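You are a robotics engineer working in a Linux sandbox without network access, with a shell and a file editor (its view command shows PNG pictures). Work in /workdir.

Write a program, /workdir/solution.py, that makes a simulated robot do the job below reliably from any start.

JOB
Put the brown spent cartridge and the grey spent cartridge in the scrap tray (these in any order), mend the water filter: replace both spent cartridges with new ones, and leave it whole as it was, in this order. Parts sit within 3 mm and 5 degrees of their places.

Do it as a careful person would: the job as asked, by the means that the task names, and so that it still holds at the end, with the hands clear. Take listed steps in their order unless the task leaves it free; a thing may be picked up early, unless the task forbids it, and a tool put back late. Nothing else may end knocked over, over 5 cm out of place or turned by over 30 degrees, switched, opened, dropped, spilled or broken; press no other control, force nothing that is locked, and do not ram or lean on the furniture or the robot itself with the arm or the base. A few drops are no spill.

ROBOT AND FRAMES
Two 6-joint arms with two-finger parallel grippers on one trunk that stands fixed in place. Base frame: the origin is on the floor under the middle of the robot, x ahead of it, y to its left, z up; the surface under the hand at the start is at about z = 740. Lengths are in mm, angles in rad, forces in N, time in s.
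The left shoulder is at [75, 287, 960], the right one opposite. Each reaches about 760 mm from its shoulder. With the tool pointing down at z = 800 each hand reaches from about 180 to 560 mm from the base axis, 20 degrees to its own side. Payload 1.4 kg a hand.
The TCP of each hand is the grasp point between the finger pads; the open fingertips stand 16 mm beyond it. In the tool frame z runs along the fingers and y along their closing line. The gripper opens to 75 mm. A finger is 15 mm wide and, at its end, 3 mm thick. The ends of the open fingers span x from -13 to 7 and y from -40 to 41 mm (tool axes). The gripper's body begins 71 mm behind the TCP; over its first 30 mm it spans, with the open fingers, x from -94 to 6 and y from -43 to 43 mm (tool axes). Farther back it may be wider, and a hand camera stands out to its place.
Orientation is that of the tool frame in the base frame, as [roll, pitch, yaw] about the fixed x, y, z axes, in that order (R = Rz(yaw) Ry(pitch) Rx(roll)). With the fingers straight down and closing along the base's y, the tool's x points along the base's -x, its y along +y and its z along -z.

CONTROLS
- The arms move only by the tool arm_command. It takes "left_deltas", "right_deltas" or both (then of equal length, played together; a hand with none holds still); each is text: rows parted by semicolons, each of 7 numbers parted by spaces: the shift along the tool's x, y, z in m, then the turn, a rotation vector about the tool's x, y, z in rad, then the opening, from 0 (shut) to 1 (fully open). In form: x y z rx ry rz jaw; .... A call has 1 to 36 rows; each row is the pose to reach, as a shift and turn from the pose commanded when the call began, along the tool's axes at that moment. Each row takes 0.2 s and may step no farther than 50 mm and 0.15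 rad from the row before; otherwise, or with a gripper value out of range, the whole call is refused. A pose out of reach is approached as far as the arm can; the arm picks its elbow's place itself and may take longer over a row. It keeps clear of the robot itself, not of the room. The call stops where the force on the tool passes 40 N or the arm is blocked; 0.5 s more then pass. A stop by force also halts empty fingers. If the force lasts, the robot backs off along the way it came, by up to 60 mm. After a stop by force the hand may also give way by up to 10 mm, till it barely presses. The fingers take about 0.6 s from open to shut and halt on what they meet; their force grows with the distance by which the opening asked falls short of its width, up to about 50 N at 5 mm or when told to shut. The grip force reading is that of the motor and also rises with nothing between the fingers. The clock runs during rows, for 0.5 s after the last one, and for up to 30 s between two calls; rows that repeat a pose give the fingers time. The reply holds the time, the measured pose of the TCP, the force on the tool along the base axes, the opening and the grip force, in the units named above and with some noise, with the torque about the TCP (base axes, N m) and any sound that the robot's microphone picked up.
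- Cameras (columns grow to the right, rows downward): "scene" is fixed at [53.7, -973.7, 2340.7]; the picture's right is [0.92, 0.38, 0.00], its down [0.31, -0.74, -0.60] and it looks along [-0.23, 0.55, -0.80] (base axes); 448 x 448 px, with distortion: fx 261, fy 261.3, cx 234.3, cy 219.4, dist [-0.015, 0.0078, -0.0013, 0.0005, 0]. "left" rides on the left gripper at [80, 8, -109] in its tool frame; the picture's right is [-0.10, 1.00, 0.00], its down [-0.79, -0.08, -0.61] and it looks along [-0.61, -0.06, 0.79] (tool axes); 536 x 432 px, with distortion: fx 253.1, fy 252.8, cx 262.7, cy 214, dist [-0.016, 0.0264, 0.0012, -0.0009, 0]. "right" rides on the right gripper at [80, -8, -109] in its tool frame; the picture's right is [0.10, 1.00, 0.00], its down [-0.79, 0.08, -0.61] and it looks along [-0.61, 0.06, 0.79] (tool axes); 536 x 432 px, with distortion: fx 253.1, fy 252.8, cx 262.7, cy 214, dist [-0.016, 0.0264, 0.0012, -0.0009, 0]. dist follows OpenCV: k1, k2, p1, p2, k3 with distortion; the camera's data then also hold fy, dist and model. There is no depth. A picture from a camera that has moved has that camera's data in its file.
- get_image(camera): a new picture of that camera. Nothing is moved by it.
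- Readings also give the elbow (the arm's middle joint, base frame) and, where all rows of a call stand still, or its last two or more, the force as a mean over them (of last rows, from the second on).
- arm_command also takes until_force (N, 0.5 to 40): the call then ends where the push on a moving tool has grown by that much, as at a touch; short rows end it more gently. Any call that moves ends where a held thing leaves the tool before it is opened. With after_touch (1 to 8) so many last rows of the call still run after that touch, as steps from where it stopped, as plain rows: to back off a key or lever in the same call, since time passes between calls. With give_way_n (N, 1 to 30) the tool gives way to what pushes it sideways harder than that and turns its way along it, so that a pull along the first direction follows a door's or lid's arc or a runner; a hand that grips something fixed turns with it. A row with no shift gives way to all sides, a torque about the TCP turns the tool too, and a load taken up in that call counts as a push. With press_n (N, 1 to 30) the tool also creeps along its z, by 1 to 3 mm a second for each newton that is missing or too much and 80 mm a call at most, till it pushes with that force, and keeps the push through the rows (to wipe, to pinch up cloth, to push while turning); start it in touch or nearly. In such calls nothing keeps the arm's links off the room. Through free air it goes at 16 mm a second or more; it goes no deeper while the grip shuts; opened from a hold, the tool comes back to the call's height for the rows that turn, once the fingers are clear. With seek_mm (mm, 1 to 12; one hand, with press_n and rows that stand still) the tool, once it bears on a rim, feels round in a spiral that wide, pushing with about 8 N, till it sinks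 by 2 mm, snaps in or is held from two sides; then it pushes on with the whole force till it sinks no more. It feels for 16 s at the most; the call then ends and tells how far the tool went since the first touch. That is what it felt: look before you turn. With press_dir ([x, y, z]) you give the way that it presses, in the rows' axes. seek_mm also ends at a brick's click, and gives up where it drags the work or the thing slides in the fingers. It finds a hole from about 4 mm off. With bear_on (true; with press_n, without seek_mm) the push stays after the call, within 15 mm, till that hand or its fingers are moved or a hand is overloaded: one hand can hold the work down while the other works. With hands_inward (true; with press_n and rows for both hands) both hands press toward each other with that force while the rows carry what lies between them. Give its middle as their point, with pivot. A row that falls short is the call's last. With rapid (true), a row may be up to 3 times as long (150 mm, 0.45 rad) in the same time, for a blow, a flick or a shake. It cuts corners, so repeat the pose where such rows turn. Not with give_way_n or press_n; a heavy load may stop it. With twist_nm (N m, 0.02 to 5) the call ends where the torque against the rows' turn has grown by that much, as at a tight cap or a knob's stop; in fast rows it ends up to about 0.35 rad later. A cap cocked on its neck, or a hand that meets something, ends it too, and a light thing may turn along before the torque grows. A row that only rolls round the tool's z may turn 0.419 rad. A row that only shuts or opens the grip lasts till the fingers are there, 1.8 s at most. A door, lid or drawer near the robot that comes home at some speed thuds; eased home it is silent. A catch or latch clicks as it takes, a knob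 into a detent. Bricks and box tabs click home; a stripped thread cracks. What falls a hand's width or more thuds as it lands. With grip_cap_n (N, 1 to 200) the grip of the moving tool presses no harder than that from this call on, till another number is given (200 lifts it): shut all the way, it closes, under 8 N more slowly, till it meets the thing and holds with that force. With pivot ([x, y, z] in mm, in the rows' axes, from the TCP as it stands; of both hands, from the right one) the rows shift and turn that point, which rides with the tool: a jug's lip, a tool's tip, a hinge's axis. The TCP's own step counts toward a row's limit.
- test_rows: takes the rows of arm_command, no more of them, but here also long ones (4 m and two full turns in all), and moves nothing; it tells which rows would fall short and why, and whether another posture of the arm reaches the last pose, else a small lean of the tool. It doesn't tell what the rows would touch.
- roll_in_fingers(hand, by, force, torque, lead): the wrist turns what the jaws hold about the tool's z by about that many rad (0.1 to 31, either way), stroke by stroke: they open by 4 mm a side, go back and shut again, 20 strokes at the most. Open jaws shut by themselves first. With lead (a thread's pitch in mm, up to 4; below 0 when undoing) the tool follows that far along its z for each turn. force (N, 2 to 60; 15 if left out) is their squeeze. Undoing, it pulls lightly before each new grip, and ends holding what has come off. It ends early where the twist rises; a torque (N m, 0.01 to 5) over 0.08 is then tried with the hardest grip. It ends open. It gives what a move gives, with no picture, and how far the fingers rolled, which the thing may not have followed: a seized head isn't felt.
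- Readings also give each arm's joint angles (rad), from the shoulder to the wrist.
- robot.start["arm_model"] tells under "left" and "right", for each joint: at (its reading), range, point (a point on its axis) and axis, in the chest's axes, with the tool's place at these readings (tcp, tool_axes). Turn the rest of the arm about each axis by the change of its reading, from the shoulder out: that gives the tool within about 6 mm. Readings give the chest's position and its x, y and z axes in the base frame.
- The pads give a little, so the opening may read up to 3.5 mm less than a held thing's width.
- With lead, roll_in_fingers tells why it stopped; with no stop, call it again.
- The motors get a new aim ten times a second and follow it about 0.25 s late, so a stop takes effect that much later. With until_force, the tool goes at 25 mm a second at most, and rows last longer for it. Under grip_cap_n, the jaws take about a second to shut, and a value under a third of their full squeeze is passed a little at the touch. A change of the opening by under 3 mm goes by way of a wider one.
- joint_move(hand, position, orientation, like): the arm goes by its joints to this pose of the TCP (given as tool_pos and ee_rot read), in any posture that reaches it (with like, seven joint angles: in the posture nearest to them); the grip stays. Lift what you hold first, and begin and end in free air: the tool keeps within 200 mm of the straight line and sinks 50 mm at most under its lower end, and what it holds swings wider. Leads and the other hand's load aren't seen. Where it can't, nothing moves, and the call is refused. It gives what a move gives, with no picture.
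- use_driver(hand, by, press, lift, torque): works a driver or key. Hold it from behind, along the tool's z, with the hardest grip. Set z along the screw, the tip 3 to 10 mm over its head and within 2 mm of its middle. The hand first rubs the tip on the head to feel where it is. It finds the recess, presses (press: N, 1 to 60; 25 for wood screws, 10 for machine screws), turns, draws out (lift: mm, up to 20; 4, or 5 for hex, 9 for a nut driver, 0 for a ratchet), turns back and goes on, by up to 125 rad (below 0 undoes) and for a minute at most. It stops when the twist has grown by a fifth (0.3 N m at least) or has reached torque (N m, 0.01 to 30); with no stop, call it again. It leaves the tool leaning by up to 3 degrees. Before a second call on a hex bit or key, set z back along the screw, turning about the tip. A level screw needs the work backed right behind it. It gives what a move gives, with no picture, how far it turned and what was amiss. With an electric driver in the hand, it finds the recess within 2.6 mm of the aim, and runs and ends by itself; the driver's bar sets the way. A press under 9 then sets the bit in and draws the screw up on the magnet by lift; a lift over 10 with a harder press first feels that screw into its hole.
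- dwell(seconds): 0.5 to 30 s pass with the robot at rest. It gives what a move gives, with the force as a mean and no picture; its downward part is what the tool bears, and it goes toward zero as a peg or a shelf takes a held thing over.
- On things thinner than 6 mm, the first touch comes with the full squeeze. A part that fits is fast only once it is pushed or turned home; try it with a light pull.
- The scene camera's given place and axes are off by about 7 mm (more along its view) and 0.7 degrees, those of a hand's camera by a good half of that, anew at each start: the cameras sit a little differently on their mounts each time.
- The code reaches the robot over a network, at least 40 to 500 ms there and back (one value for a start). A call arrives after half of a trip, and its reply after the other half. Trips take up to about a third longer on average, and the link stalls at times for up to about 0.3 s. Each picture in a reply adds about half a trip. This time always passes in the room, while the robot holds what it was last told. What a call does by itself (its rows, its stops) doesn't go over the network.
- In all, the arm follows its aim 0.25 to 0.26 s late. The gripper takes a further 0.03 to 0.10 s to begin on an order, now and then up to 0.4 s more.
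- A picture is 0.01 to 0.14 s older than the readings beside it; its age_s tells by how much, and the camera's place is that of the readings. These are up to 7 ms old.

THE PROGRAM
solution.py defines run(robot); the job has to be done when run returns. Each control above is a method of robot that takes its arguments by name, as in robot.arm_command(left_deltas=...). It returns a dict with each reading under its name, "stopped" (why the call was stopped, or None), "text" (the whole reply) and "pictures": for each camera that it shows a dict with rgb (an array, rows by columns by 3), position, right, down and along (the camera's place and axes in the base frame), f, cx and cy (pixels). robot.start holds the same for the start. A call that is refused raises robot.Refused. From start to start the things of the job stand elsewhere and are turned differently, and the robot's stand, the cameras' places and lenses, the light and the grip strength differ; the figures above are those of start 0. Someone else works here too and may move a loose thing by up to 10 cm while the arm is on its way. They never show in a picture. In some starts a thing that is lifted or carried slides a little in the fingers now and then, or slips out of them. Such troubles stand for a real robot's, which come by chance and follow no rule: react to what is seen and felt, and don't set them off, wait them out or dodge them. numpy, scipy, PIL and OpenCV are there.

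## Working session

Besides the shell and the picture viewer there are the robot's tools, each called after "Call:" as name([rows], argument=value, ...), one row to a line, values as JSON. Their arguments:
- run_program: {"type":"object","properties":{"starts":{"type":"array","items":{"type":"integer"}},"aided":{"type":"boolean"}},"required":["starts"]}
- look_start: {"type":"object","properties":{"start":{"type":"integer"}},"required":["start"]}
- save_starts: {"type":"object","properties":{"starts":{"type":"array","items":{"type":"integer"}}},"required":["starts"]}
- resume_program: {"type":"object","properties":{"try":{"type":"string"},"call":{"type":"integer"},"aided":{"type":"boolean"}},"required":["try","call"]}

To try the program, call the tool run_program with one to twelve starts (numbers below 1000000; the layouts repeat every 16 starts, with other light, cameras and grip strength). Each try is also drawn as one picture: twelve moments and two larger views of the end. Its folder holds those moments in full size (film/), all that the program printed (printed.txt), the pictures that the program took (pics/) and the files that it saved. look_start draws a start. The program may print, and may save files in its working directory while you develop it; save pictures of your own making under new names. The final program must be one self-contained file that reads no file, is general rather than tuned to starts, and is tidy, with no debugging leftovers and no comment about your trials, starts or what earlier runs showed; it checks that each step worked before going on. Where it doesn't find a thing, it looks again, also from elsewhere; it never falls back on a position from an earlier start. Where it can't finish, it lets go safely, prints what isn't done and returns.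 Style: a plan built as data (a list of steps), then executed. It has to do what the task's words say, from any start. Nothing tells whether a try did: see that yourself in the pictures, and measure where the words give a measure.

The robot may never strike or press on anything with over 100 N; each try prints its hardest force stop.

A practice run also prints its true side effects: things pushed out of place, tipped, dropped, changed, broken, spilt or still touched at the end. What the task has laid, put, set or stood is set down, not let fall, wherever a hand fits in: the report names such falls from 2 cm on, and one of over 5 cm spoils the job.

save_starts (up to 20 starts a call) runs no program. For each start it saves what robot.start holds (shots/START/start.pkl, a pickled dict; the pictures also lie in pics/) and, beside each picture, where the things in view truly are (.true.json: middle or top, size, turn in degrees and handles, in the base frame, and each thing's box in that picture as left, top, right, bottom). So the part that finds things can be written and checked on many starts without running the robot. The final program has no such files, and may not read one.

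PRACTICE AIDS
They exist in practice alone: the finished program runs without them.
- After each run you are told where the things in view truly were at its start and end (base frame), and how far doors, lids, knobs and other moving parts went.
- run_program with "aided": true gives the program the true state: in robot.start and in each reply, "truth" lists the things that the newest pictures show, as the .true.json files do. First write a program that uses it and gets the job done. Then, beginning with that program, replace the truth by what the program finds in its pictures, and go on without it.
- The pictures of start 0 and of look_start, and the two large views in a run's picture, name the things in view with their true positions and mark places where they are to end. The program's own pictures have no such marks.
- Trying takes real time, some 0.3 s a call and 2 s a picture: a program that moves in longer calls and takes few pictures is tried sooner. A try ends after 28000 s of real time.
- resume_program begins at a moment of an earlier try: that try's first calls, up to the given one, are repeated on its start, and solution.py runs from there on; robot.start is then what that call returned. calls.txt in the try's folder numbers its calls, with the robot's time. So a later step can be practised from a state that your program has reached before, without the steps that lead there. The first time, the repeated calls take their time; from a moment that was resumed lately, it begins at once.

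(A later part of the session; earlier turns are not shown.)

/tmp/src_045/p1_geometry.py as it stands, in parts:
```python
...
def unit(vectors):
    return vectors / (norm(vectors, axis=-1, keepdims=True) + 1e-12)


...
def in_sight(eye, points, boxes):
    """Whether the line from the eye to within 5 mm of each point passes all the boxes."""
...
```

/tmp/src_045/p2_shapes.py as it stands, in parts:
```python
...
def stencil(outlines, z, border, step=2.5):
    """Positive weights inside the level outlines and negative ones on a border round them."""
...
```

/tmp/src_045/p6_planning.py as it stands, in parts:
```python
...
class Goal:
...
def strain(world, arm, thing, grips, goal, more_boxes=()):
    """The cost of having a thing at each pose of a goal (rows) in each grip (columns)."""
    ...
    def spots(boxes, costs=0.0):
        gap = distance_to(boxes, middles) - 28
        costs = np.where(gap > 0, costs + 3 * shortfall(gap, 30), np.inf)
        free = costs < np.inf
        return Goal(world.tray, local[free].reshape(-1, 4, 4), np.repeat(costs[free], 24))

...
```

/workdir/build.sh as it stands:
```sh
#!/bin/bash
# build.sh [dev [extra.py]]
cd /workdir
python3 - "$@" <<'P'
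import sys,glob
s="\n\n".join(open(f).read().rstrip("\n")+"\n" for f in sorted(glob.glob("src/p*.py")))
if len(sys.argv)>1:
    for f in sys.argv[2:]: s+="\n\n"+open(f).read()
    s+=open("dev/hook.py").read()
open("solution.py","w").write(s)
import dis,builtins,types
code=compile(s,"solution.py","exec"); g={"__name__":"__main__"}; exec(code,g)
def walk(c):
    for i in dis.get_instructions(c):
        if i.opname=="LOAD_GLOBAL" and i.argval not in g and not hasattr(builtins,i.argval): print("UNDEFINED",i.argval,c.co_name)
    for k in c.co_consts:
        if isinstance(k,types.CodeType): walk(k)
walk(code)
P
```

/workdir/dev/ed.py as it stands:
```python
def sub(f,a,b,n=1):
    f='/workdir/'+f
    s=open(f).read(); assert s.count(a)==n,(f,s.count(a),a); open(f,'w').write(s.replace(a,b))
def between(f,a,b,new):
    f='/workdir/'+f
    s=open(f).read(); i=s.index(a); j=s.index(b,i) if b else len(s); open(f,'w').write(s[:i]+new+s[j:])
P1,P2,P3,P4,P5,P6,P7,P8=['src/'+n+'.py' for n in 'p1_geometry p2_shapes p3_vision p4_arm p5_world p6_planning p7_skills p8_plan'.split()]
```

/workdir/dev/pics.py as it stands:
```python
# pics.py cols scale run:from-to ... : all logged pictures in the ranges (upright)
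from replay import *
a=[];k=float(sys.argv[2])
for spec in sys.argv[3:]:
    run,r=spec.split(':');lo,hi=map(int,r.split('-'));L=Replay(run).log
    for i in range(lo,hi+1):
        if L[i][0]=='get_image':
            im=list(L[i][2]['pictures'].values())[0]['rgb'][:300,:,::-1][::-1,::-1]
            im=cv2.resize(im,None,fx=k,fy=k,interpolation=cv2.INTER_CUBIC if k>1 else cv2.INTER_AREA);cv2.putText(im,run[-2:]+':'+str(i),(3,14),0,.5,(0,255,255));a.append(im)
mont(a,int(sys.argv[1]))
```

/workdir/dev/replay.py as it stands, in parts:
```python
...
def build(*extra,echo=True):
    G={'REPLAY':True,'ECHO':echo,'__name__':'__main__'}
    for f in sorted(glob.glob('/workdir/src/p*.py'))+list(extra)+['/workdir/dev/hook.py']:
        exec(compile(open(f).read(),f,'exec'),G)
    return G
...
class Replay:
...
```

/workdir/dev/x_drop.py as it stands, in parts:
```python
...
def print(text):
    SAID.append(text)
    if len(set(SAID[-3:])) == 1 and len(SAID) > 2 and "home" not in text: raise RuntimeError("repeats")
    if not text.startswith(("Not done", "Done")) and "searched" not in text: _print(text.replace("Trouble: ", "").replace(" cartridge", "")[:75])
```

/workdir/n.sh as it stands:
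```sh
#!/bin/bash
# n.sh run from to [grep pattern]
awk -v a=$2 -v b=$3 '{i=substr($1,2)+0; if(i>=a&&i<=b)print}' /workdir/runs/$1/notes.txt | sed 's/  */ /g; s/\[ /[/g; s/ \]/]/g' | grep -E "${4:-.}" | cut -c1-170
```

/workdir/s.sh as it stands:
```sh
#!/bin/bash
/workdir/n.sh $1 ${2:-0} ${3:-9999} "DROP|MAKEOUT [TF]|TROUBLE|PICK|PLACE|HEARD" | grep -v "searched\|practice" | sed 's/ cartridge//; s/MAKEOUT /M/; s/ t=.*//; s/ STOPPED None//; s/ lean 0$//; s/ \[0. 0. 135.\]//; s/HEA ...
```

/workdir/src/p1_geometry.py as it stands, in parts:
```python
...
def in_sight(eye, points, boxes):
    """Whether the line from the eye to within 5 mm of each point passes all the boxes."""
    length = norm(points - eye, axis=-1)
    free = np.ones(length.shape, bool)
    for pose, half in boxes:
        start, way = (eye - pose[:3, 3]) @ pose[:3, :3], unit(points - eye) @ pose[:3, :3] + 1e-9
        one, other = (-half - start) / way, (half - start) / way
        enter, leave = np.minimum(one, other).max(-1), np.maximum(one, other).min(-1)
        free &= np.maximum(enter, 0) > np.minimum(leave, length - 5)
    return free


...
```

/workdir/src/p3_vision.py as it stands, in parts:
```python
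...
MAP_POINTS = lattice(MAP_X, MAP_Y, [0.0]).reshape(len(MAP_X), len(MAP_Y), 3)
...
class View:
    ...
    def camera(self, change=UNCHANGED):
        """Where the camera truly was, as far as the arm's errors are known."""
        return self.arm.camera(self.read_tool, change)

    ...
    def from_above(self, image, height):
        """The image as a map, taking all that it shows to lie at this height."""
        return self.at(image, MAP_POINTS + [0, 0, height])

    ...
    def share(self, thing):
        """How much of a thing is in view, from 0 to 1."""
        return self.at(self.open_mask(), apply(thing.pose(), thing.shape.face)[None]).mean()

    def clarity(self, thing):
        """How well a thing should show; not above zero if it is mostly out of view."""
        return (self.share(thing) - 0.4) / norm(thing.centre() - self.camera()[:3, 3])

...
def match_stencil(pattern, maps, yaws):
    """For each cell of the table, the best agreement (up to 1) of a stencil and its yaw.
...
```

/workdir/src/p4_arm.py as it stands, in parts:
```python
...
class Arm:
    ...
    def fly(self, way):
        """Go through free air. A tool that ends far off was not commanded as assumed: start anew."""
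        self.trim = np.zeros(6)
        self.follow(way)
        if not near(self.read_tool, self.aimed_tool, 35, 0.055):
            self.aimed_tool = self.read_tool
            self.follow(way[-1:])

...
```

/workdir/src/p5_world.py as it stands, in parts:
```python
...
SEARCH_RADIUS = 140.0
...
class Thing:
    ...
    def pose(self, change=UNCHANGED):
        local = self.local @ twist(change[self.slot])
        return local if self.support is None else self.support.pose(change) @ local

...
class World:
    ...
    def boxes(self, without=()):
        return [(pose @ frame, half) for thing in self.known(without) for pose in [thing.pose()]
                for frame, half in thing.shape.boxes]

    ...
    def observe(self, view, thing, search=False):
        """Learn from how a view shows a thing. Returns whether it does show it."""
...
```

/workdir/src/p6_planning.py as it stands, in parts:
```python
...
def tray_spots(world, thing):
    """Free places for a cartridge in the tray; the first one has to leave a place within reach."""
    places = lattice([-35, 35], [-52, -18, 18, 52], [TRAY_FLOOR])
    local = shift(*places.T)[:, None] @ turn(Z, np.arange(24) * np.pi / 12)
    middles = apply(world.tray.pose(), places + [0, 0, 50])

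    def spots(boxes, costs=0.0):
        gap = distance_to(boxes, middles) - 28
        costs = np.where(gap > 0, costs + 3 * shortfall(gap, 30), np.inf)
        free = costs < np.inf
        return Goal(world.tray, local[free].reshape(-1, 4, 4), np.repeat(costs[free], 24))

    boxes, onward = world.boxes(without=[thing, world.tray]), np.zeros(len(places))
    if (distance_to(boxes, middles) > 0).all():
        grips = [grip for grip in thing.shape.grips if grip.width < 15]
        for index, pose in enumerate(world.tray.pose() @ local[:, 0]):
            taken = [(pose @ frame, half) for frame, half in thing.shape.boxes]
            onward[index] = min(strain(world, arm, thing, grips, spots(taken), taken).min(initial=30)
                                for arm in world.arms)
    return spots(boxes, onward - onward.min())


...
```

```bash
cd /workdir && ./n.sh 045_start76 38 132 "MAKEOUT|LOCATE|TROUBLE|SEARCH| lid" | cut -c1-150 | head -40; cd dev;  OMP_NUM_THREADS=1 python3 pics.py 3 0.7 045_start76:72-86
```

```text
[41] TROUBLE practice drop
[42] LOCATE lid
[42] SEARCH lid
[80] MAKEOUT at [675. -360. 755.] 4
[80] see r 170/268 d327 x0 o0 lid [661.1 -361.5 775.1] 86.1 lean 0.8 | err [2.1 -16.5 17.1] 178.1 tilt 180
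[80] see r 182/262 d328 x0 o0 lid [661.4 -361.7 775.1] 86.2 lean 0.7 | err [2.4 -16.7 17.1] 178.2 tilt 180
[80] see r NO lid [661.4 -361.7 775.1] 86.2 lean 0.7 | err [2.4 -16.7 17.1] 178.2 tilt 180
[80] see r NO lid [661.4 -361.7 775.1] 86.2 lean 0.7 | err [2.4 -16.7 17.1] 178.2 tilt 180
[80] MAKEOUT True
[80] TROUBLE the lid had to be searched for
[80] LOCATE lid
[82] see r 192/280 d317 x0 o0 lid [661.5 -361.8 775.2] 86.2 lean 0.6 | err [2.5 -16.8 17.2] 178.2 tilt 180
[84] see r 173/252 d315 x1 o0 lid [661.4 -361.8 775.3] 86.1 lean 0.6 | err [2.4 -16.8 17.3] 178.1 tilt 180
[86] see r 114/191 d517 x1 o0 lid [661.6 -361.7 775.5] 86.1 lean 0.6 | err [2.6 -16.7 17.5] 178.1 tilt 180
[88] RELOCATED lid [663.3 -361.9 775.5] -94.2 lean 0.6 | err [4.3 -16.9 17.5] -2.2 tilt 180
[88] see r 188/259 d314 x1 o0 lid [663.5 -361.6 775.5] -94.0 lean 0.7 | err [4.5 -16.6 17.5] -2.0 tilt 180
[90] see r NO lid [663.6 -361.8 775.5] -94.0 lean 0.7 | err [4.6 -16.8 17.5] -2.0 tilt 180
[92] see r NO lid [663.6 -361.5 775.5] -94.0 lean 0.7 | err [4.6 -16.5 17.5] -2.0 tilt 180
[92] SEARCH lid
[130] MAKEOUT at [680. -360. 755.] 4
[130] see r 185/270 d326 x0 o0 lid [661.9 -361.5 775.2] -93.8 lean 0.5 | err [2.9 -16.5 17.2] -1.8 tilt 180
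[130] see r 166/246 d318 x5 o0 lid [662.3 -361.9 775.5] -94.2 lean 0.4 | err [3.3 -16.9 17.5] -2.2 tilt 180
[130] see r 168/251 d326 x0 o0 lid [662.4 -361.9 775.7] -94.1 lean 0.5 | err [3.4 -16.9 17.7] -2.1 tilt 180
[130] see r 118/199 d462 x2 o0 lid [662.5 -362.1 775.5] -94.1 lean 0.3 | err [3.5 -17.1 17.5] -2.1 tilt 180
[130] MAKEOUT True
[130] TROUBLE the lid had to be searched for
[130] LOCATE lid
[132] RELOCATED lid [660.8 -362.6 775.5] 86.1 lean 0.3 | err [1.8 -17.6 17.5] 178.1 tilt 180
[132] see r 190/279 d317 x1 o0 lid [661.1 -362.7 775.5] 86.2 lean 0.3 | err [2.1 -17.7 17.5] 178.2 tilt 180
```

View /workdir/dev/m.png

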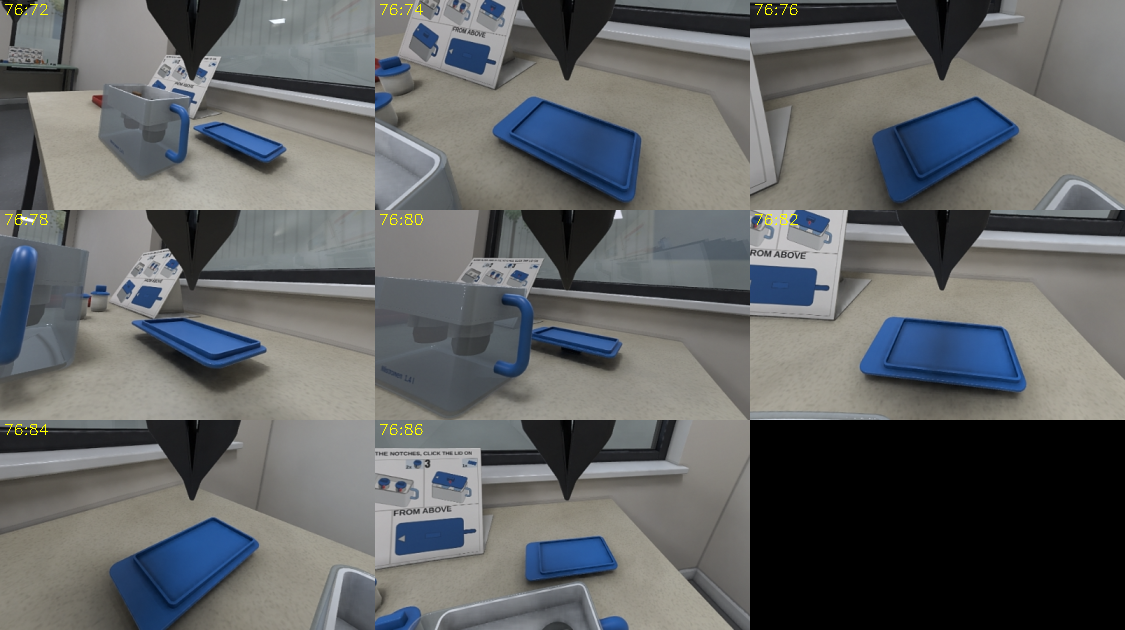

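```bash
cd /workdir/dev && cat > t_tray2.py <<'E'
from replay import *
import copy
def one(run,extra):
    G=build(*extra,echo=False)
    G.update({k:v for k,v in G.items()})
    rb=Replay(run,135);W=G['World'];_t=W.take_in;out=[];rng=np.random.default_rng(1)
    def take(s,v,wanted=None):
        r=_t(s,v,wanted)
        if v.clarity(s.tray)>0 and v.share(s.tray)>.8:
            for kind in 'qm':
                keep=(s.covariance.copy(),[a.errors.copy() for a in s.arms],[(t.local,t.oriented) for t in s.things.values()])
                true=s.tray.pose()
                if kind=='q': s.tray.local=true@G['shift'](*rng.choice([-20,20],2))@G['turn'](2,np.pi/2);s.tray.oriented=False
                else:
                    a=rng.uniform(0,7);d=rng.uniform(30,100);s.tray.local=true@G['shift'](d*np.cos(a),d*np.sin(a))@G['turn'](2,rng.uniform(-.3,.3))
                ok=s.observe(v,s.tray,True);d=np.linalg.inv(true)@s.tray.pose()
                right=np.hypot(*d[:2,3])<8 and abs(d[0,1])<.06
                out.append(kind+('-' if not ok else ('+' if s.tray.oriented else '~') if right else ('WRONG' if s.tray.oriented else 'w')))
                s.covariance=keep[0]
                for a,e in zip(s.arms,keep[1]):a.errors=e
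                for t,(l,o) in zip(s.things.values(),keep[2]):t.local,t.oriented=l,o
        return r
    W.take_in=take;G['Worker'].stand_back=lambda s:None;G['print']=lambda *a:None
    try:G['run'](rb)
    except End:pass
    print(run,rb.i,' '.join(out),flush=True)
for r in sys.argv[1:]: one(r,['x_drop.py'] if r.startswith('045') else [])
E
export OMP_NUM_THREADS=1; (timeout 560 python3 t_tray2.py 045_start74 044_start58 044_start65 044_start57 044_start59 044_start60 > /tmp/a.txt 2>&1 & timeout 560 python3 t_tray2.py 044_start61 044_start62 044_start63 044_start64 044_start66 044_start68 > /tmp/b.txt 2>&1; wait); cat /tmp/a.txt /tmp/b.txt
```

```text
DIVERGED 92 arm_command
045_start74 92 q+ m+ q+ m+ q+ m+ q- m- q+ m+ q+ m+ q+ m+ q+ m+ q+ m+ q+ m+ q~ m~ q+ mWRONG
044_start58 136 q+ m+ q+ m+ q+ m+ q- m- q- m- q+ m+ q+ m+ q+ m+ q~ m~ q- m- q- m- q~ m~ q+ m+ q- m- q- m- q- m- q~ m~ q+ m+ q+ m+
DIVERGED 45 arm_command
044_start65 45 q+ m+ q+ m+ q+ m+ q+ m+
044_start57 136 q+ m+ q+ m+ q+ m+ q+ m+
044_start59 136 q+ m+ q+ m+ q+ m+ q+ m+
044_start60 136 q+ m+ q+ m+ q+ m+ q~ m~ q+ m+ q+ m+ q+ m+ q+ m+
DIVERGED 119 arm_command
044_start61 119 q+ m+ q+ m+ q+ m+ q+ m+ qw m- q+ m+
044_start62 136 q+ m+ q+ m+ q+ m+ q+ m+ q+ m+
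044_start63 136 q+ m+ q+ m+ q+ m+ q+ m+ q+ m+
044_start64 136 q+ m+ q+ m+ q+ m+ q+ m+ q+ m+ q+ m+
044_start66 136 q+ m+ q+ m+ q+ m+ q- m- q+ m+ q+ m+ q+ m+ q+ m+ q- m- q- m- q- m-
044_start68 136 q+ m+ q+ m+ q+ m+ q+ m+ q+ m+
```

```bash
cd /workdir && ./build.sh && awk 'length>100{print FILENAME": "FNR": "length}' src/*.py; python3 -m pyflakes solution.py 2>&1 | head; python3 - <<'E'
import re,ast
s=open('/workdir/solution.py').read();t=ast.parse(s)
names=set()
for n in ast.walk(t):
    if isinstance(n,(ast.FunctionDef,ast.ClassDef)): names.add(n.name)
    if isinstance(n,ast.Name) and isinstance(n.ctx,ast.Store): names.add(n.id)
    if isinstance(n,ast.Attribute) and isinstance(n.ctx,ast.Store): names.add(n.attr)
    if isinstance(n,ast.alias): names.add(n.asname or n.name)
    if isinstance(n,ast.arg): names.add(n.arg)
print([n for n in names if len(re.findall(r'\b'+n+r'\b',s))<2])
# unused locals / args
for f in ast.walk(t):
    if isinstance(f,ast.FunctionDef):
        st={n.id for n in ast.walk(f) if isinstance(n,ast.Name) and isinstance(n.ctx,ast.Store)}|{a.arg for a in f.args.args}
        ld={n.id for n in ast.walk(f) if isinstance(n,ast.Name) and isinstance(n.ctx,ast.Load)}
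        u=st-ld-{'_','self'}
        if u: print(f.name,u)
E
sed -n '/def candidates/,/def observe(/p' src/p5_world.py
```

```text
src/p4_arm.py: 115: 101
src/p6_planning.py: 94: 101
python3.13: No module named pyflakes
[]
match_stencil {'score'}
on_table {'world'}
candidates {'voter', 'vote'}
spots {'thing'}
    def candidates(self, views, thing, yaws, floor, around=None):
        """Level poses at which the views suggest the thing, the likeliest first."""
        shape, boxes = thing.shape, self.boxes(without=[thing])
        heights = np.unique(shape.stencil[:, 2])
        cells = np.ones(MAP_POINTS.shape[:2], bool)
        if around is not None:
            cells = norm(MAP_POINTS[..., :2] - around[:2], axis=-1) < SEARCH_RADIUS + shape.radius
        votes, voters = np.zeros((2, len(heights), *cells.shape), np.float32)
        for view in views:
            mask, eye = self.mask(view, thing), view.camera()[:3, 3]
            evidence = view.evidence(shape.colour) * mask
            for vote, voter, height in zip(votes, voters, floor + heights):
                shown = np.zeros(cells.shape, bool)
                shown[cells] = in_sight(eye, MAP_POINTS[cells] + [0, 0, height], boxes)
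                vote += shown * view.from_above(evidence, height)
                voter += shown * view.from_above(mask, height)
        maps = dict(zip(heights, votes / (voters + 1)))
        scores, best_yaws = match_stencil(shape.stencil, maps, yaws)
        if around is not None:
            scores[norm(MAP_POINTS[..., :2] - around[:2], axis=-1) > SEARCH_RADIUS] = -1
        while scores.max() > 0.05:
            cell = np.unravel_index(scores.argmax(), scores.shape)
            yield shift(*MAP_POINTS[cell][:2], floor) @ turn(Z, best_yaws[cell])
            scores[norm(MAP_POINTS - MAP_POINTS[cell], axis=-1) < 60] = -1

    def guesses(self, view, thing, mask):
        """Poses worth trying for a thing that isn't quite where it was expected."""
        def likeliest(yaws):
            return list(islice(self.candidates([view], thing, yaws, pose[2, 3], pose[:3, 3]), 1))

        pose, camera = thing.pose(), view.camera()
        if thing.support is view.arm:
            drop, swing = lattice([0, -7], [-0.4, -0.2, 0, 0.2, 0.4]).T
            return list(shift(z=drop) @ view.arm.tool() @ turn(Y, swing) @ inv(thing.grip()))
        yaws = [0] if thing.shape in CARTRIDGES else heading(pose) + np.arange(-0.6, 0.61, 0.06)
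        found = likeliest(yaws)
        if thing is self.tray:      # a corner of it looks the same a quarter turn on
            found += likeliest(yaws + np.pi / 2)
        if found and thing.shape in CARTRIDGES:
            turned = inv(camera) @ found[0] @ turn(Z, np.radians(np.arange(0, 360, 8)))
            scores, turned = match_silhouettes(view, mask, thing.shape, turned, 8)
            found = [camera @ turned[scores.argmax()]]
        return found + [pose @ turn(Z, np.pi) for pose in found if thing.shape.marks]

    def observe(self, view, thing, search=False):
```

```bash
cd /workdir/dev && cat > /tmp/e.py <<'E'
from ed import *
between(P5,'''        shape, boxes = thing.shape, self.boxes(without=[thing])
''','''        while scores.max() > 0.05:''','''        shape, boxes = thing.shape, self.boxes(without=[thing])
        heights, away = np.unique(shape.stencil[:, 2]), np.zeros(MAP_POINTS.shape[:2])
        if around is not None:
            away = norm(MAP_POINTS[..., :2] - around[:2], axis=-1)
        votes, voters = np.zeros((2, len(heights), *away.shape), np.float32)
        for view in views:
            mask, eye = self.mask(view, thing), view.camera()[:3, 3]
            evidence = view.evidence(shape.colour) * mask
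            for layer, height in enumerate(floor + heights):
                shown = away < SEARCH_RADIUS + shape.radius
                shown[shown] = in_sight(eye, MAP_POINTS[shown] + [0, 0, height], boxes)
                votes[layer] += shown * view.from_above(evidence, height)
                voters[layer] += shown * view.from_above(mask, height)
        maps = dict(zip(heights, votes / (voters + 1)))
        scores, best_yaws = match_stencil(shape.stencil, maps, yaws)
        scores[away > SEARCH_RADIUS] = -1
''')
sub(P1,'''    length = norm(points - eye, axis=-1)
    free = np.ones(length.shape, bool)
    for pose, half in boxes:
        start, way = (eye - pose[:3, 3]) @ pose[:3, :3], unit(points - eye) @ pose[:3, :3] + 1e-9
''','''    rays, length = unit(points - eye), norm(points - eye, axis=-1)
    free = np.ones(length.shape, bool)
    for pose, half in boxes:
        start, way = (eye - pose[:3, 3]) @ pose[:3, :3], rays @ pose[:3, :3] + 1e-9
''')
sub(P4,'''"""Go through free air. A tool that ends far off was not commanded as assumed: start anew."""''',
'''"""Go through free air. If the tool ends far off its aim, aim anew from where it is."""''')
sub(P6,'''            onward[index] = min(strain(world, arm, thing, grips, spots(taken), taken).min(initial=30)
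                                for arm in world.arms)
''','''            costs = [strain(world, arm, thing, grips, spots(taken), taken) for arm in world.arms]
            onward[index] = np.min(costs, initial=30)
''')
E
PYTHONPATH=. python3 /tmp/e.py; cd ..; cat dev/x_quiet.py; ./build.sh dev dev/x_quiet.py; cd dev; OMP_NUM_THREADS=1 python3 t_find.py 045_start74 045_start81 044_start58
```

```text
_print, SAID = print, []
def print(text):
    if not text.startswith("Done"): _print(text.replace("Trouble: ", "").replace(" cartridge", "")[:75])
045_start74  9/2 ? ? 13 7 NO 6 R 0
045_start81  6/0 ? 9/-1 7 6 NO 4 R 1
044_start58  8/2 ? ? 11 5 NO 5 R 1
```

Call:
run_program(starts=[74,78,79,80,82,83,84,85,86,87,88,89], aided=true)

```text
start 74: the program ran to its end; ended at 375 s after 205 calls; force stops 0; side effects: none; picture: runs/046_start74/film.png
truly, at the start (base frame, mm): spent cartridge middle [483.0, 79.0, 828.0], turned -144.0 degrees; scrap tray top [718.0, 117.0, 744.0], turned -135.0 degrees; spent cartridge middle [411.0, 26.0, 828.0], turned -144.0 degrees; filter jug middle [439.0, 43.0, 811.0], turned -144.0 degrees; new cartridge middle [598.0, -13.0, 783.0], turned 108.0 degrees; new cartridge middle [360.0, -339.0, 783.0], turned -77.0 degrees; jug lid middle [459.0, 58.0, 894.0], turned -144.0 degrees
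truly, at the end (base frame, mm): spent cartridge middle [653.0, 133.0, 787.0], turned -135.0 degrees; spent cartridge middle [716.0, 184.0, 787.0], turned 153.0 degrees; filter jug middle [439.0, 43.0, 811.0], turned -144.0 degrees; new cartridge middle [483.0, 79.0, 828.0], turned -144.0 degrees; new cartridge middle [410.0, 25.0, 828.0], turned -143.0 degrees; jug lid middle [459.0, 58.0, 894.0], turned -144.0 degrees

start 78: the program ran to its end; ended at 756 s after 354 calls; force stops 0; side effects: none; picture: runs/046_start78/film.png
truly, at the start (base frame, mm): scrap tray top [308.0, 294.0, 744.0], turned -45.0 degrees; filter jug middle [444.0, -88.0, 811.0], turned -61.0 degrees; new cartridge middle [252.0, 60.0, 783.0], turned 163.0 degrees; new cartridge middle [698.0, -163.0, 783.0], turned -2.0 degrees; jug lid middle [432.0, -66.0, 894.0], turned -61.0 degrees; scrap tray middle [308.0, 294.0, 755.0], turned -45.0 degrees
truly, at the end (base frame, mm): spent cartridge middle [368.0, 304.0, 787.0], turned -91.0 degrees; filter jug middle [426.0, -99.0, 811.0], turned -63.0 degrees; jug lid middle [415.0, -77.0, 894.0], turned -63.0 degrees; scrap tray middle [308.0, 293.0, 755.0], turned -45.0 degrees
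stopped in row 10 (right hand): the held thing left the tool; the commanded
the second new had to be searched for
the second new did not go home
the jug has moved

start 79: the program ran to its end; ended at 404 s after 206 calls; force stops 0; side effects: none; picture: runs/046_start79/film.png
truly, at the start (base frame, mm): spent cartridge middle [401.0, -52.0, 828.0], turned -52.0 degrees; scrap tray top [308.0, 294.0, 744.0], turned -45.0 degrees; spent cartridge middle [456.0, -123.0, 828.0], turned -52.0 degrees; filter jug middle [438.0, -96.0, 811.0], turned -52.0 degrees; new cartridge middle [280.0, 74.0, 783.0], turned -110.0 degrees; new cartridge middle [620.0, -60.0, 783.0], turned 42.0 degrees; jug lid middle [423.0, -76.0, 894.0], turned -52.0 degrees; scrap tray middle [308.0, 294.0, 755.0], turned -45.0 degrees
truly, at the end (base frame, mm): spent cartridge middle [365.0, 307.0, 787.0], turned -90.0 degrees; spent cartridge middle [297.0, 236.0, 787.0], turned 60.0 degrees; filter jug middle [438.0, -96.0, 811.0], turned -52.0 degrees; jug lid middle [423.0, -76.0, 894.0], turned -52.0 degrees; scrap tray middle [308.0, 293.0, 755.0], turned -45.0 degrees

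start 80: the program ran to its end; ended at 403 s after 200 calls; force stops 0; side effects: none; picture: runs/046_start80/film.png
truly, at the start (base frame, mm): scrap tray top [308.0, 294.0, 744.0], turned -45.0 degrees; filter jug middle [438.0, -61.0, 811.0], turned -69.0 degrees; new cartridge middle [732.0, -81.0, 783.0], turned -53.0 degrees; new cartridge middle [617.0, 26.0, 783.0], turned -83.0 degrees; jug lid middle [430.0, -38.0, 894.0], turned -69.0 degrees; scrap tray middle [308.0, 294.0, 755.0], turned -45.0 degrees
truly, at the end (base frame, mm): spent cartridge middle [365.0, 305.0, 787.0], turned -91.0 degrees; scrap tray top [308.0, 294.0, 744.0], turned -45.0 degrees; spent cartridge middle [293.0, 232.0, 787.0], turned -30.0 degrees; filter jug middle [439.0, -61.0, 811.0], turned -69.0 degrees; jug lid middle [430.0, -38.0, 894.0], turned -69.0 degrees; scrap tray middle [308.0, 294.0, 755.0], turned -45.0 degrees

start 82: the program ran to its end; ended at 473 s after 220 calls; force stops 0; side effects: none; picture: runs/046_start82/film.png
truly, at the start (base frame, mm): scrap tray top [308.0, 293.0, 744.0], turned -45.0 degrees; spent cartridge middle [454.0, 0.0, 828.0], turned -37.0 degrees; filter jug middle [429.0, 22.0, 811.0], turned -37.0 degrees; new cartridge middle [476.0, 187.0, 783.0], turned 168.0 degrees; new cartridge middle [633.0, -109.0, 783.0], turned 23.0 degrees; jug lid middle [409.0, 37.0, 894.0], turned -37.0 degrees; scrap tray middle [308.0, 293.0, 755.0], turned -45.0 degrees
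truly, at the end (base frame, mm): spent cartridge middle [366.0, 307.0, 787.0], turned -105.0 degrees; spent cartridge middle [293.0, 232.0, 787.0], turned -105.0 degrees; filter jug middle [429.0, 20.0, 811.0], turned -36.0 degrees; new cartridge middle [382.0, 51.0, 828.0], turned -35.0 degrees; new cartridge middle [454.0, -2.0, 828.0], turned -35.0 degrees; jug lid middle [409.0, 35.0, 894.0], turned -36.0 degrees; scrap tray middle [308.0, 293.0, 755.0], turned -45.0 degrees

start 83: the program ran to its end; ended at 665 s after 336 calls; force stops 0; side effects: none; picture: runs/046_start83/film.png
truly, at the start (base frame, mm): scrap tray top [449.0, 223.0, 744.0], turned -45.0 degrees; filter jug middle [473.0, -58.0, 811.0], turned -40.0 degrees; new cartridge middle [698.0, -92.0, 783.0], turned 38.0 degrees; new cartridge middle [539.0, 74.0, 783.0], turned -100.0 degrees; jug lid middle [454.0, -42.0, 894.0], turned -40.0 degrees; scrap tray middle [449.0, 223.0, 755.0], turned -45.0 degrees
truly, at the end (base frame, mm): spent cartridge middle [507.0, 234.0, 787.0], turned -90.0 degrees; spent cartridge middle [437.0, 163.0, 787.0], turned -60.0 degrees; filter jug middle [473.0, -59.0, 811.0], turned -40.0 degrees; jug lid middle [454.0, -43.0, 894.0], turned -40.0 degrees

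start 84: the program ran to its end; ended at 435 s after 202 calls; force stops 0; side effects: none; picture: runs/046_start84/film.png
truly, at the start (base frame, mm): scrap tray top [308.0, 294.0, 744.0], turned -45.0 degrees; filter jug middle [433.0, -82.0, 811.0], turned -24.0 degrees; new cartridge middle [487.0, 143.0, 783.0], turned -40.0 degrees; new cartridge middle [644.0, -58.0, 783.0], turned 55.0 degrees; jug lid middle [411.0, -72.0, 894.0], turned -24.0 degrees; scrap tray middle [308.0, 294.0, 755.0], turned -45.0 degrees
truly, at the end (base frame, mm): spent cartridge middle [368.0, 306.0, 787.0], turned -90.0 degrees; spent cartridge middle [300.0, 235.0, 787.0], turned 60.0 degrees; filter jug middle [434.0, -82.0, 811.0], turned -24.0 degrees; new cartridge middle [381.0, -61.0, 828.0], turned -25.0 degrees; new cartridge middle [463.0, -98.0, 828.0], turned -24.0 degrees; jug lid middle [411.0, -71.0, 894.0], turned -25.0 degrees; scrap tray middle [308.0, 294.0, 755.0], turned -45.0 degrees

start 85: the program ran to its end; ended at 655 s after 319 calls; force stops 0; side effects: none; picture: runs/046_start85/film.png
truly, at the start (base frame, mm): spent cartridge middle [414.0, -17.0, 828.0], turned -49.0 degrees; scrap tray top [378.0, 223.0, 744.0], turned -45.0 degrees; filter jug middle [453.0, -57.0, 811.0], turned -49.0 degrees; new cartridge middle [512.0, 116.0, 783.0], turned 103.0 degrees; new cartridge middle [673.0, -160.0, 783.0], turned -29.0 degrees; jug lid middle [437.0, -39.0, 894.0], turned -49.0 degrees; scrap tray middle [378.0, 223.0, 755.0], turned -45.0 degrees; leaflet middle [657.0, 284.0, 873.0], turned -52.0 degrees
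truly, at the end (base frame, mm): spent cartridge middle [436.0, 237.0, 787.0], turned -105.0 degrees; spent cartridge middle [362.0, 160.0, 787.0], turned -60.0 degrees; filter jug middle [454.0, -58.0, 811.0], turned -49.0 degrees; jug lid middle [437.0, -39.0, 894.0], turned -49.0 degrees; scrap tray middle [378.0, 223.0, 755.0], turned -45.0 degrees
the second new had to be searched for
the lid did not go home
the lid did not go home

start 86: the program ran to its end; ended at 438 s after 204 calls; force stops 0; side effects: none; picture: runs/046_start86/film.png
truly, at the start (base frame, mm): spent cartridge middle [489.0, -160.0, 828.0], turned -40.0 degrees; scrap tray top [378.0, 223.0, 744.0], turned -45.0 degrees; filter jug middle [534.0, -194.0, 811.0], turned -40.0 degrees; new cartridge middle [579.0, -35.0, 783.0], turned 130.0 degrees; new cartridge middle [473.0, 53.0, 783.0], turned 51.0 degrees; jug lid middle [515.0, -178.0, 894.0], turned -40.0 degrees; scrap tray middle [378.0, 223.0, 755.0], turned -45.0 degrees
truly, at the end (base frame, mm): spent cartridge middle [393.0, 185.0, 787.0], turned 45.0 degrees; spent cartridge middle [319.0, 213.0, 787.0], turned 45.0 degrees; filter jug middle [534.0, -194.0, 811.0], turned -40.0 degrees; new cartridge middle [559.0, -218.0, 828.0], turned -39.0 degrees; new cartridge middle [489.0, -160.0, 828.0], turned -39.0 degrees; jug lid middle [515.0, -178.0, 894.0], turned -40.0 degrees; scrap tray middle [378.0, 223.0, 755.0], turned -45.0 degrees

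start 87: the program ran to its end; ended at 469 s after 211 calls; force stops 0; side effects: none; picture: runs/046_start87/film.png
truly, at the start (base frame, mm): spent cartridge middle [444.0, -74.0, 828.0], turned -66.0 degrees; scrap tray top [308.0, 293.0, 744.0], turned -45.0 degrees; spent cartridge middle [481.0, -157.0, 828.0], turned -66.0 degrees; filter jug middle [470.0, -125.0, 811.0], turned -66.0 degrees; new cartridge middle [492.0, 92.0, 783.0], turned -19.0 degrees; new cartridge middle [681.0, -83.0, 783.0], turned 156.0 degrees; jug lid middle [460.0, -103.0, 894.0], turned -66.0 degrees; scrap tray middle [308.0, 293.0, 755.0], turned -45.0 degrees
truly, at the end (base frame, mm): spent cartridge middle [366.0, 305.0, 787.0], turned -90.0 degrees; scrap tray top [308.0, 293.0, 744.0], turned -45.0 degrees; spent cartridge middle [293.0, 231.0, 787.0], turned -30.0 degrees; filter jug middle [471.0, -125.0, 811.0], turned -66.0 degrees; jug lid middle [461.0, -102.0, 894.0], turned -66.0 degrees; scrap tray middle [308.0, 293.0, 755.0], turned -45.0 degrees

start 88: the program ran to its end; ended at 471 s after 230 calls; force stops 0; side effects: none; picture: runs/046_start88/film.png
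truly, at the start (base frame, mm): spent cartridge middle [406.0, -65.0, 828.0], turned -38.0 degrees; scrap tray top [308.0, 294.0, 744.0], turned -45.0 degrees; spent cartridge middle [477.0, -120.0, 828.0], turned -38.0 degrees; filter jug middle [453.0, -97.0, 811.0], turned -38.0 degrees; new cartridge middle [546.0, 48.0, 783.0], turned 69.0 degrees; new cartridge middle [678.0, 44.0, 783.0], turned 130.0 degrees; jug lid middle [433.0, -82.0, 894.0], turned -38.0 degrees; scrap tray middle [308.0, 294.0, 755.0], turned -45.0 degrees
truly, at the end (base frame, mm): spent cartridge middle [364.0, 304.0, 787.0], turned -90.0 degrees; spent cartridge middle [298.0, 235.0, 787.0], turned 60.0 degrees; filter jug middle [453.0, -98.0, 811.0], turned -37.0 degrees; jug lid middle [433.0, -83.0, 894.0], turned -37.0 degrees; scrap tray middle [308.0, 293.0, 755.0], turned -45.0 degrees

start 89: the program ran to its end; ended at 767 s after 334 calls; force stops 0; side effects: none; picture: runs/046_start89/film.png
truly, at the start (base frame, mm): spent cartridge middle [448.0, -120.0, 828.0], turned -59.0 degrees; scrap tray top [378.0, 223.0, 744.0], turned -45.0 degrees; filter jug middle [480.0, -168.0, 811.0], turned -59.0 degrees; new cartridge middle [527.0, 53.0, 783.0], turned 146.0 degrees; new cartridge middle [600.0, -67.0, 783.0], turned 137.0 degrees; jug lid middle [467.0, -146.0, 894.0], turned -59.0 degrees; scrap tray middle [378.0, 223.0, 755.0], turned -45.0 degrees
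truly, at the end (base frame, mm): spent cartridge middle [436.0, 236.0, 787.0], turned -90.0 degrees; spent cartridge middle [370.0, 163.0, 787.0], turned 30.0 degrees; filter jug middle [480.0, -168.0, 811.0], turned -59.0 degrees; new cartridge middle [448.0, -120.0, 828.0], turned -60.0 degrees; new cartridge middle [494.0, -198.0, 828.0], turned -59.0 degrees; jug lid middle [467.0, -146.0, 894.0], turned -60.0 degrees; scrap tray middle [378.0, 223.0, 755.0], turned -45.0 degrees
stopped in row 8 (left hand): the held thing left the tool; the commanded p
the second new had to be searched for
stopped in row 7 (left hand): the held thing left the tool; the commanded p
the second new had to be searched for
```

```bash
cd /workdir && for r in 78 83 85 89; do ./s.sh 046_start$r; echo; done
```

```text
[27] ^ L lid w18 t30 h180;[37] pop;[38] v L lid None [500. 125. 740.];[50] ^ L front spent w12 t30 h180;[61] v L front spent tray [-35. -52. 4.];[71] ^ R rear spent w32 t30 h-90;[81] v R rear spent tray [-35. 52. 4.];[92] ^ L first new w34 t30 h-107;[103] v L first new jug [-32.5 0. 45.];[120] ^ R second new w20 t50 h-163;[130] v R second new None [600. -300. 740.];[139] ^ R second new w32 t40 h-90;[149] v R second new jug [57.5 0. 45.];[150] None STOPPED stopped in row 10 (right hand): the held thin;[150] TROUBLE stopped in row 10 (right hand): the held thing L t;[189] MFalse;[198] MTrue;[200] ^ R second new w52 t100 h91;[212] v R second new None [275.8 -53.6 763.2] lean 83;[221] ^ R second new w52 t90 h-137;[232] v R second new None [220.3 23.1 764.6] lean 86;[241] ^ L second new w52 t50 h42;[253] v L second new None [225. 75. 740.];[261] ^ R second new w32 t30 h-90;[274] v R second new jug [57.5 0. 45.];[294] TROUBLE the second new did not go home;[295] v R second new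 jug [57.5 0. 45.];[297] TROUBLE the jug has moved;[298] v R second new jug [57.5 0. 45.];[317] ^ L lid w18 t30 h180;[330] v L lid jug;[348] snap;

[27] ^ L lid w18 t30 h180;[37] pop;[38] v L lid None [350. 400. 740.];[50] ^ L front spent w12 t30 h180;[61] v L front spent tray [-35. -52. 4.];[72] ^ R rear spent w32 t40 h-90;[82] v R rear spent tray [-35. 52. 4.];[98] ^ L first new w20 t30 h-163;[110] v L first new jug [-32.5 0. 45.];[135] ^ R second new w20 t60 h-163;[146] v R second new None [600. -250. 740.];[156] ^ R second new w32 t40 h-90;[169] v R second new jug [57.5 0. 45.];[187] ^ R second new w32 t30 h-90;[197] v R second new jug [57.5 0. 45.];[220] ^ R second new w32 t30 h-90;[230] v R second new jug [57.5 0. 45.];[249] ^ R second new w32 t30 h-90;[259] v R second new None [250. 125. 740.];[273] ^ R second new w32 t30 h-90;[284] v R second new jug [57.5 0. 45.];[301] ^ L lid w18 t30 h180;[312] v L lid jug;[330] snap;

[27] ^ L lid w18 t30 h180;[37] pop;[38] v L lid None [325. 450. 740.];[50] ^ L front spent w12 t20 h180;[61] v L front spent tray [-35. -52. 4.];[71] ^ R rear spent w32 t30 h-90;[81] v R rear spent tray [-35. 52. 4.];[90] ^ L first new w12 t10 h-0;[102] v L first new None [275. 75. 740.];[109] ^ L first new w12 t30 h180;[119] v L first new jug [-32.5 0. 45.];[146] ^ R second new w34 t60 h-107;[157] v R second new None [550. -275. 740.];[218] MTrue;[220] ^ R second new w32 t20 h-90;[232] v R second new jug [57.5 0. 45.];[248] ^ L lid w18 t30 h180;[258] v L lid jug;[277] TROUBLE the lid did not go home;[278] v L lid jug;[293] TROUBLE the lid did not go home;[294] v L lid jug;[313] snap;

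[27] ^ R lid w18 t10 h-0;[36] pop;[37] v R lid None [300. 50. 740.];[46] ^ L front spent w12 t40 h180;[57] v L front spent tray [-35. -52. 4.];[68] ^ R rear spent w12 t30 h180;[78] v R rear spent tray [-35. 52. 4.];[87] ^ L first new w12 t20 h-0;[98] v L first new None [250. 425. 740.];[105] ^ L first new w12 t40 h180;[114] v L first new jug [-32.5 0. 45.];[129] ^ L second new w12 t50 h-0;[140] v L second new None [225. 250. 740.];[141] None STOPPED stopped in row 8 (left hand): the held thing ;[141] TROUBLE stopped in row 8 (left hand): the held thing L the;[180] MTrue;[182] ^ L second new w52 t135 h-108;[194] None STOPPED stopped in row 7 (left hand): the held thing ;[194] TROUBLE stopped in row 7 (left hand): the held thing L the;[233] MTrue;[235] ^ L second new w52 t135 h-149;[246] v L second new None [249.4 457.2 766.7] lean 88;[253] ^ L second new w52 t50 h44;[263] v L second new None [450. 50. 740.];[270] ^ R second new w12 t30 h180;[282] v R second new jug [57.5 0. 45.];[300] ^ R lid w18 t20 h-0;[311] v R lid jug;[328] snap;
```

```bash
cd /workdir && ./n.sh 046_start83 169 250 "second|glide|stroke|LOC|PICK|PLACE| jug" | sed 's/second new/2nd/; s/ lean / l/; s/ F .*//' | cut -c1-130 | head -64
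```

```text
[169] see r NO jug [474.8 -66.6 811.] -40.9 l0.3 | err [1.8 -8.6 0.] -0.9 tilt 0
[169] see r 55/77 d179 x1 o1 2nd [597.8 -252.9 823.4] -22.7 l1.7 | err [-1.2 -9.9 1.4] -0.7 tilt 2
[169] PLACE right 2nd cartridge jug [57.5 0. 45.] l0
[171] see r 200/235 d318 x3 o1 jug [474.3 -65.6 811.] -40.8 l0.3 | err [1.3 -7.6 0.] -0.8 tilt 0
[171] RELOCATED tray [453.7 240.2 755.1] -136.9 l0.1 | err [4.7 17.2 0.1] 88.1 tilt 0
[171] see r 57/78 d184 x4 o1 2nd [495.3 -92.8 937.8] -40.8 l3.6 | err [1.3 -6.8 -0.2] -0.8 tilt 2
[172] glide r [496.8 -91.5 950.5] miss [-3.5 -1.8 -7.3] [-1. 1.4 -0.2]
[173] glide r [496.8 -91.5 950.5] miss [-1.8 -1. -3.4] [-0.3 0.4 -0.1]
[174] glide r [496.8 -91.5 950.5] miss [-0.9 -1.2 -1.9] [-0.3 0.4 -0.1]
[175] glide r [496.8 -91.5 950.5] miss [0.6 0.3 0.1] [-0. -0.1 0.]
[176] see r 449/470 d285 x0 o1 jug [474.6 -65.5 811.] -40.8 l0.3 | err [1.6 -7.5 0.] -0.8 tilt 0
[176] see r 59/80 d184 x0 o1 2nd [498.8 -88.8 907.] -40.8 l0.3 | err [2.8 -6.8 -1.] -0.8 tilt 1
[177] glide r [496.2 -92.1 933.8] miss [0.1 0.9 4.3] [0.2 -0.4 0.1]
[178] glide r [496.2 -92.1 933.8] miss [-0. 0. 1.6] [0.3 -0.5 0.1]
[179] glide r [496.2 -92.1 933.8] miss [0.2 0.3 0.1] [0.3 -0. -0.]
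[180] glide r [496. -92.1 904.8] miss [1.3 0.5 2.7] [0.3 -0. -0.]
[181] glide r [495.9 -92.1 879.8] miss [1.6 0.8 2.8] [0.3 -0.1 0.]
[182] glide r [495.8 -92.2 868.8] miss [1.8 0.9 2.9] [0.4 -0.1 0.1]
[183] stroke [0.2 -1. -3.] [-0.4 0.2 -0.1]
[184] glide r [495.9 -92.8 866.9] miss [2. 1.4 4.4] [0.5 -0.6 0.1]
[186] glide r [498. -91.4 913.5] miss [-1.8 -0.5 -5.] [-0.2 0.5 0.]
[187] see r 440/506 d251 x0 o1 jug [474.9 -65.5 811.1] -40.8 l0.3 | err [1.9 -7.5 0.1] -0.8 tilt 0
[187] see r 33/41 d213 x3 o1 2nd [498.3 -90.5 827.7] -40.8 l7.1 | err [1.3 -9.5 -0.3] -0.8 tilt 0
[187] PICK right 2nd cartridge w32 tilt 30 head -90 t=382.6
[190] see r 433/496 d267 x1 o1 jug [474.9 -65. 811.] -40.8 l0.3 | err [1.9 -7. 0.] -0.8 tilt 0
[190] see r 40/46 d225 x1 o1 2nd [497.5 -90.5 827.8] -40.8 l7.5 | err [0.5 -9.5 -0.2] -0.8 tilt 0
[191] glide r [494.1 -94.6 892.6] miss [1.3 -1.1 4.2] [0.2 -0.1 -0.2]
[192] glide r [494.1 -94.6 892.6] miss [0. -0.6 0.4] [0. 0. 0.]
[193] see r 392/463 d248 x1 o1 jug [474.7 -64.8 811.] -40.8 l0.3 | err [1.7 -6.8 0.] -0.8 tilt 0
[193] see r NO 2nd [497.6 -90.5 827.7] -40.8 l7.5 | err [0.6 -9.5 -0.3] -0.8 tilt 0
[194] glide r [494.2 -94.6 868.6] miss [0.1 -0.3 1.8] [0. 0. 0.]
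[196] glide r [493.7 -94.8 988.8] miss [-2. -1.9 -8.2] [-0.7 1.6 -0.]
[197] see r 313/339 d325 x0 o1 jug [474.8 -65.3 811.] -40.8 l0.3 | err [1.8 -7.3 0.] -0.8 tilt 0
[197] see r 56/75 d193 x12 o1 2nd [496. -90.4 937.6] -40.8 l3.5 | err [2. -7.4 -2.4] -0.8 tilt 2
[197] PLACE right 2nd cartridge jug [57.5 0. 45.] l0
[199] see r 302/320 d325 x1 o1 jug [475. -65.7 811.] -40.8 l0.3 | err [2. -7.7 0.] -0.8 tilt 0
[199] see r 50/69 d194 x0 o1 2nd [495.5 -90.2 940.6] -40.8 l2.1 | err [3.5 -7.2 -2.4] -1.8 tilt 0
[200] glide r [491.6 -98.4 949.6] miss [-4. -1.1 -4.7] [-0.9 1.1 -0.1]
[201] glide r [491.6 -98.4 949.6] miss [-1.7 -1.3 -3.9] [-0.2 0.7 -0.1]
[202] glide r [491.6 -98.4 949.6] miss [-0.3 -0.4 -2.1] [0. 0.3 0.2]
[203] see r 424/473 d292 x0 o1 jug [475. -65.7 811.] -40.8 l0.3 | err [2. -7.7 0.] -0.8 tilt 0
[203] see r 59/81 d192 x0 o1 2nd [497.9 -89.5 905.] -40.6 l0.6 | err [3.9 -6.5 -2.] -1.6 tilt 1
[204] glide r [491.2 -98.8 932.8] miss [1. 0.7 4.5] [0.5 -0.2 0.2]
[205] glide r [491.2 -98.8 932.8] miss [0.9 0.3 1.4] [0.2 -0.3 0.1]
[206] glide r [491.2 -98.8 932.8] miss [-0. -0.3 -2.3] [0. 0.2 0.2]
[207] glide r [491.2 -98.8 932.8] miss [0.1 -0.8 -2.5] [-0.3 0.1 -0.3]
[208] glide r [491.2 -98.8 932.8] miss [0.4 -0.6 -2.3] [-0.3 0. -0.2]
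[209] glide r [491.1 -98.8 903.8] miss [0. 1.6 5.2] [0.4 -0.5 0.1]
[210] glide r [490.9 -98.8 878.8] miss [0.9 1.6 5.6] [0.5 -0.7 0.1]
[211] glide r [490.9 -98.8 867.8] miss [1. 1.7 12.2] [0.7 -0.8 0.1]
[212] glide r [491.4 -99.1 878.8] miss [0.9 1.9 2.1] [0.2 -0.5 -0.6]
[213] glide r [491.3 -99.1 867.8] miss [0.6 2.4 11.9] [0.2 -0.6 -0.5]
[214] glide r [490.5 -98.5 878.8] miss [1. 2.4 -0.9] [0.6 -0.3 0.4]
[215] glide r [490.5 -98.5 867.8] miss [1.4 1.9 6.6] [0.7 -0.6 0.3]
[216] stroke [0.3 -1.2 -3.8] [-0.2 -0.2 -0.]
[217] glide r [490. -99.1 865.] miss [2.3 2.1 4.5] [0.5 -0.8 0.2]
[219] glide r [492.6 -97. 912.9] miss [-1.3 -0.8 -4.9] [-0.1 0.4 0.]
[220] see r 423/485 d257 x0 o1 jug [474.9 -65.7 811.] -40.9 l0.3 | err [2.9 -7.7 0.] -0.9 tilt 0
[220] see r 32/37 d221 x3 o1 2nd [498.2 -90.4 826.8] -42.7 l7.1 | err [2.2 -8.4 -1.2] -1.7 tilt 0
[220] PICK right 2nd cartridge w32 tilt 30 head -90 t=438.2
[223] see r 450/495 d265 x2 o1 jug [474.7 -65.1 811.] -40.8 l0.3 | err [2.7 -7.1 -0.] -0.8 tilt 0
[223] see r 41/45 d224 x2 o1 2nd [497.2 -90.4 827.2] -42.6 l7.5 | err [1.2 -8.4 -0.8] -1.6 tilt 0
[224] glide r [493.5 -94.3 892.] miss [1.1 -0.8 3.7] [-0. -0.2 -0.2]
[225] glide r [493.5 -94.3 892.] miss [-0. -0.4 1.1] [-0.1 -0.1 -0.1]
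```

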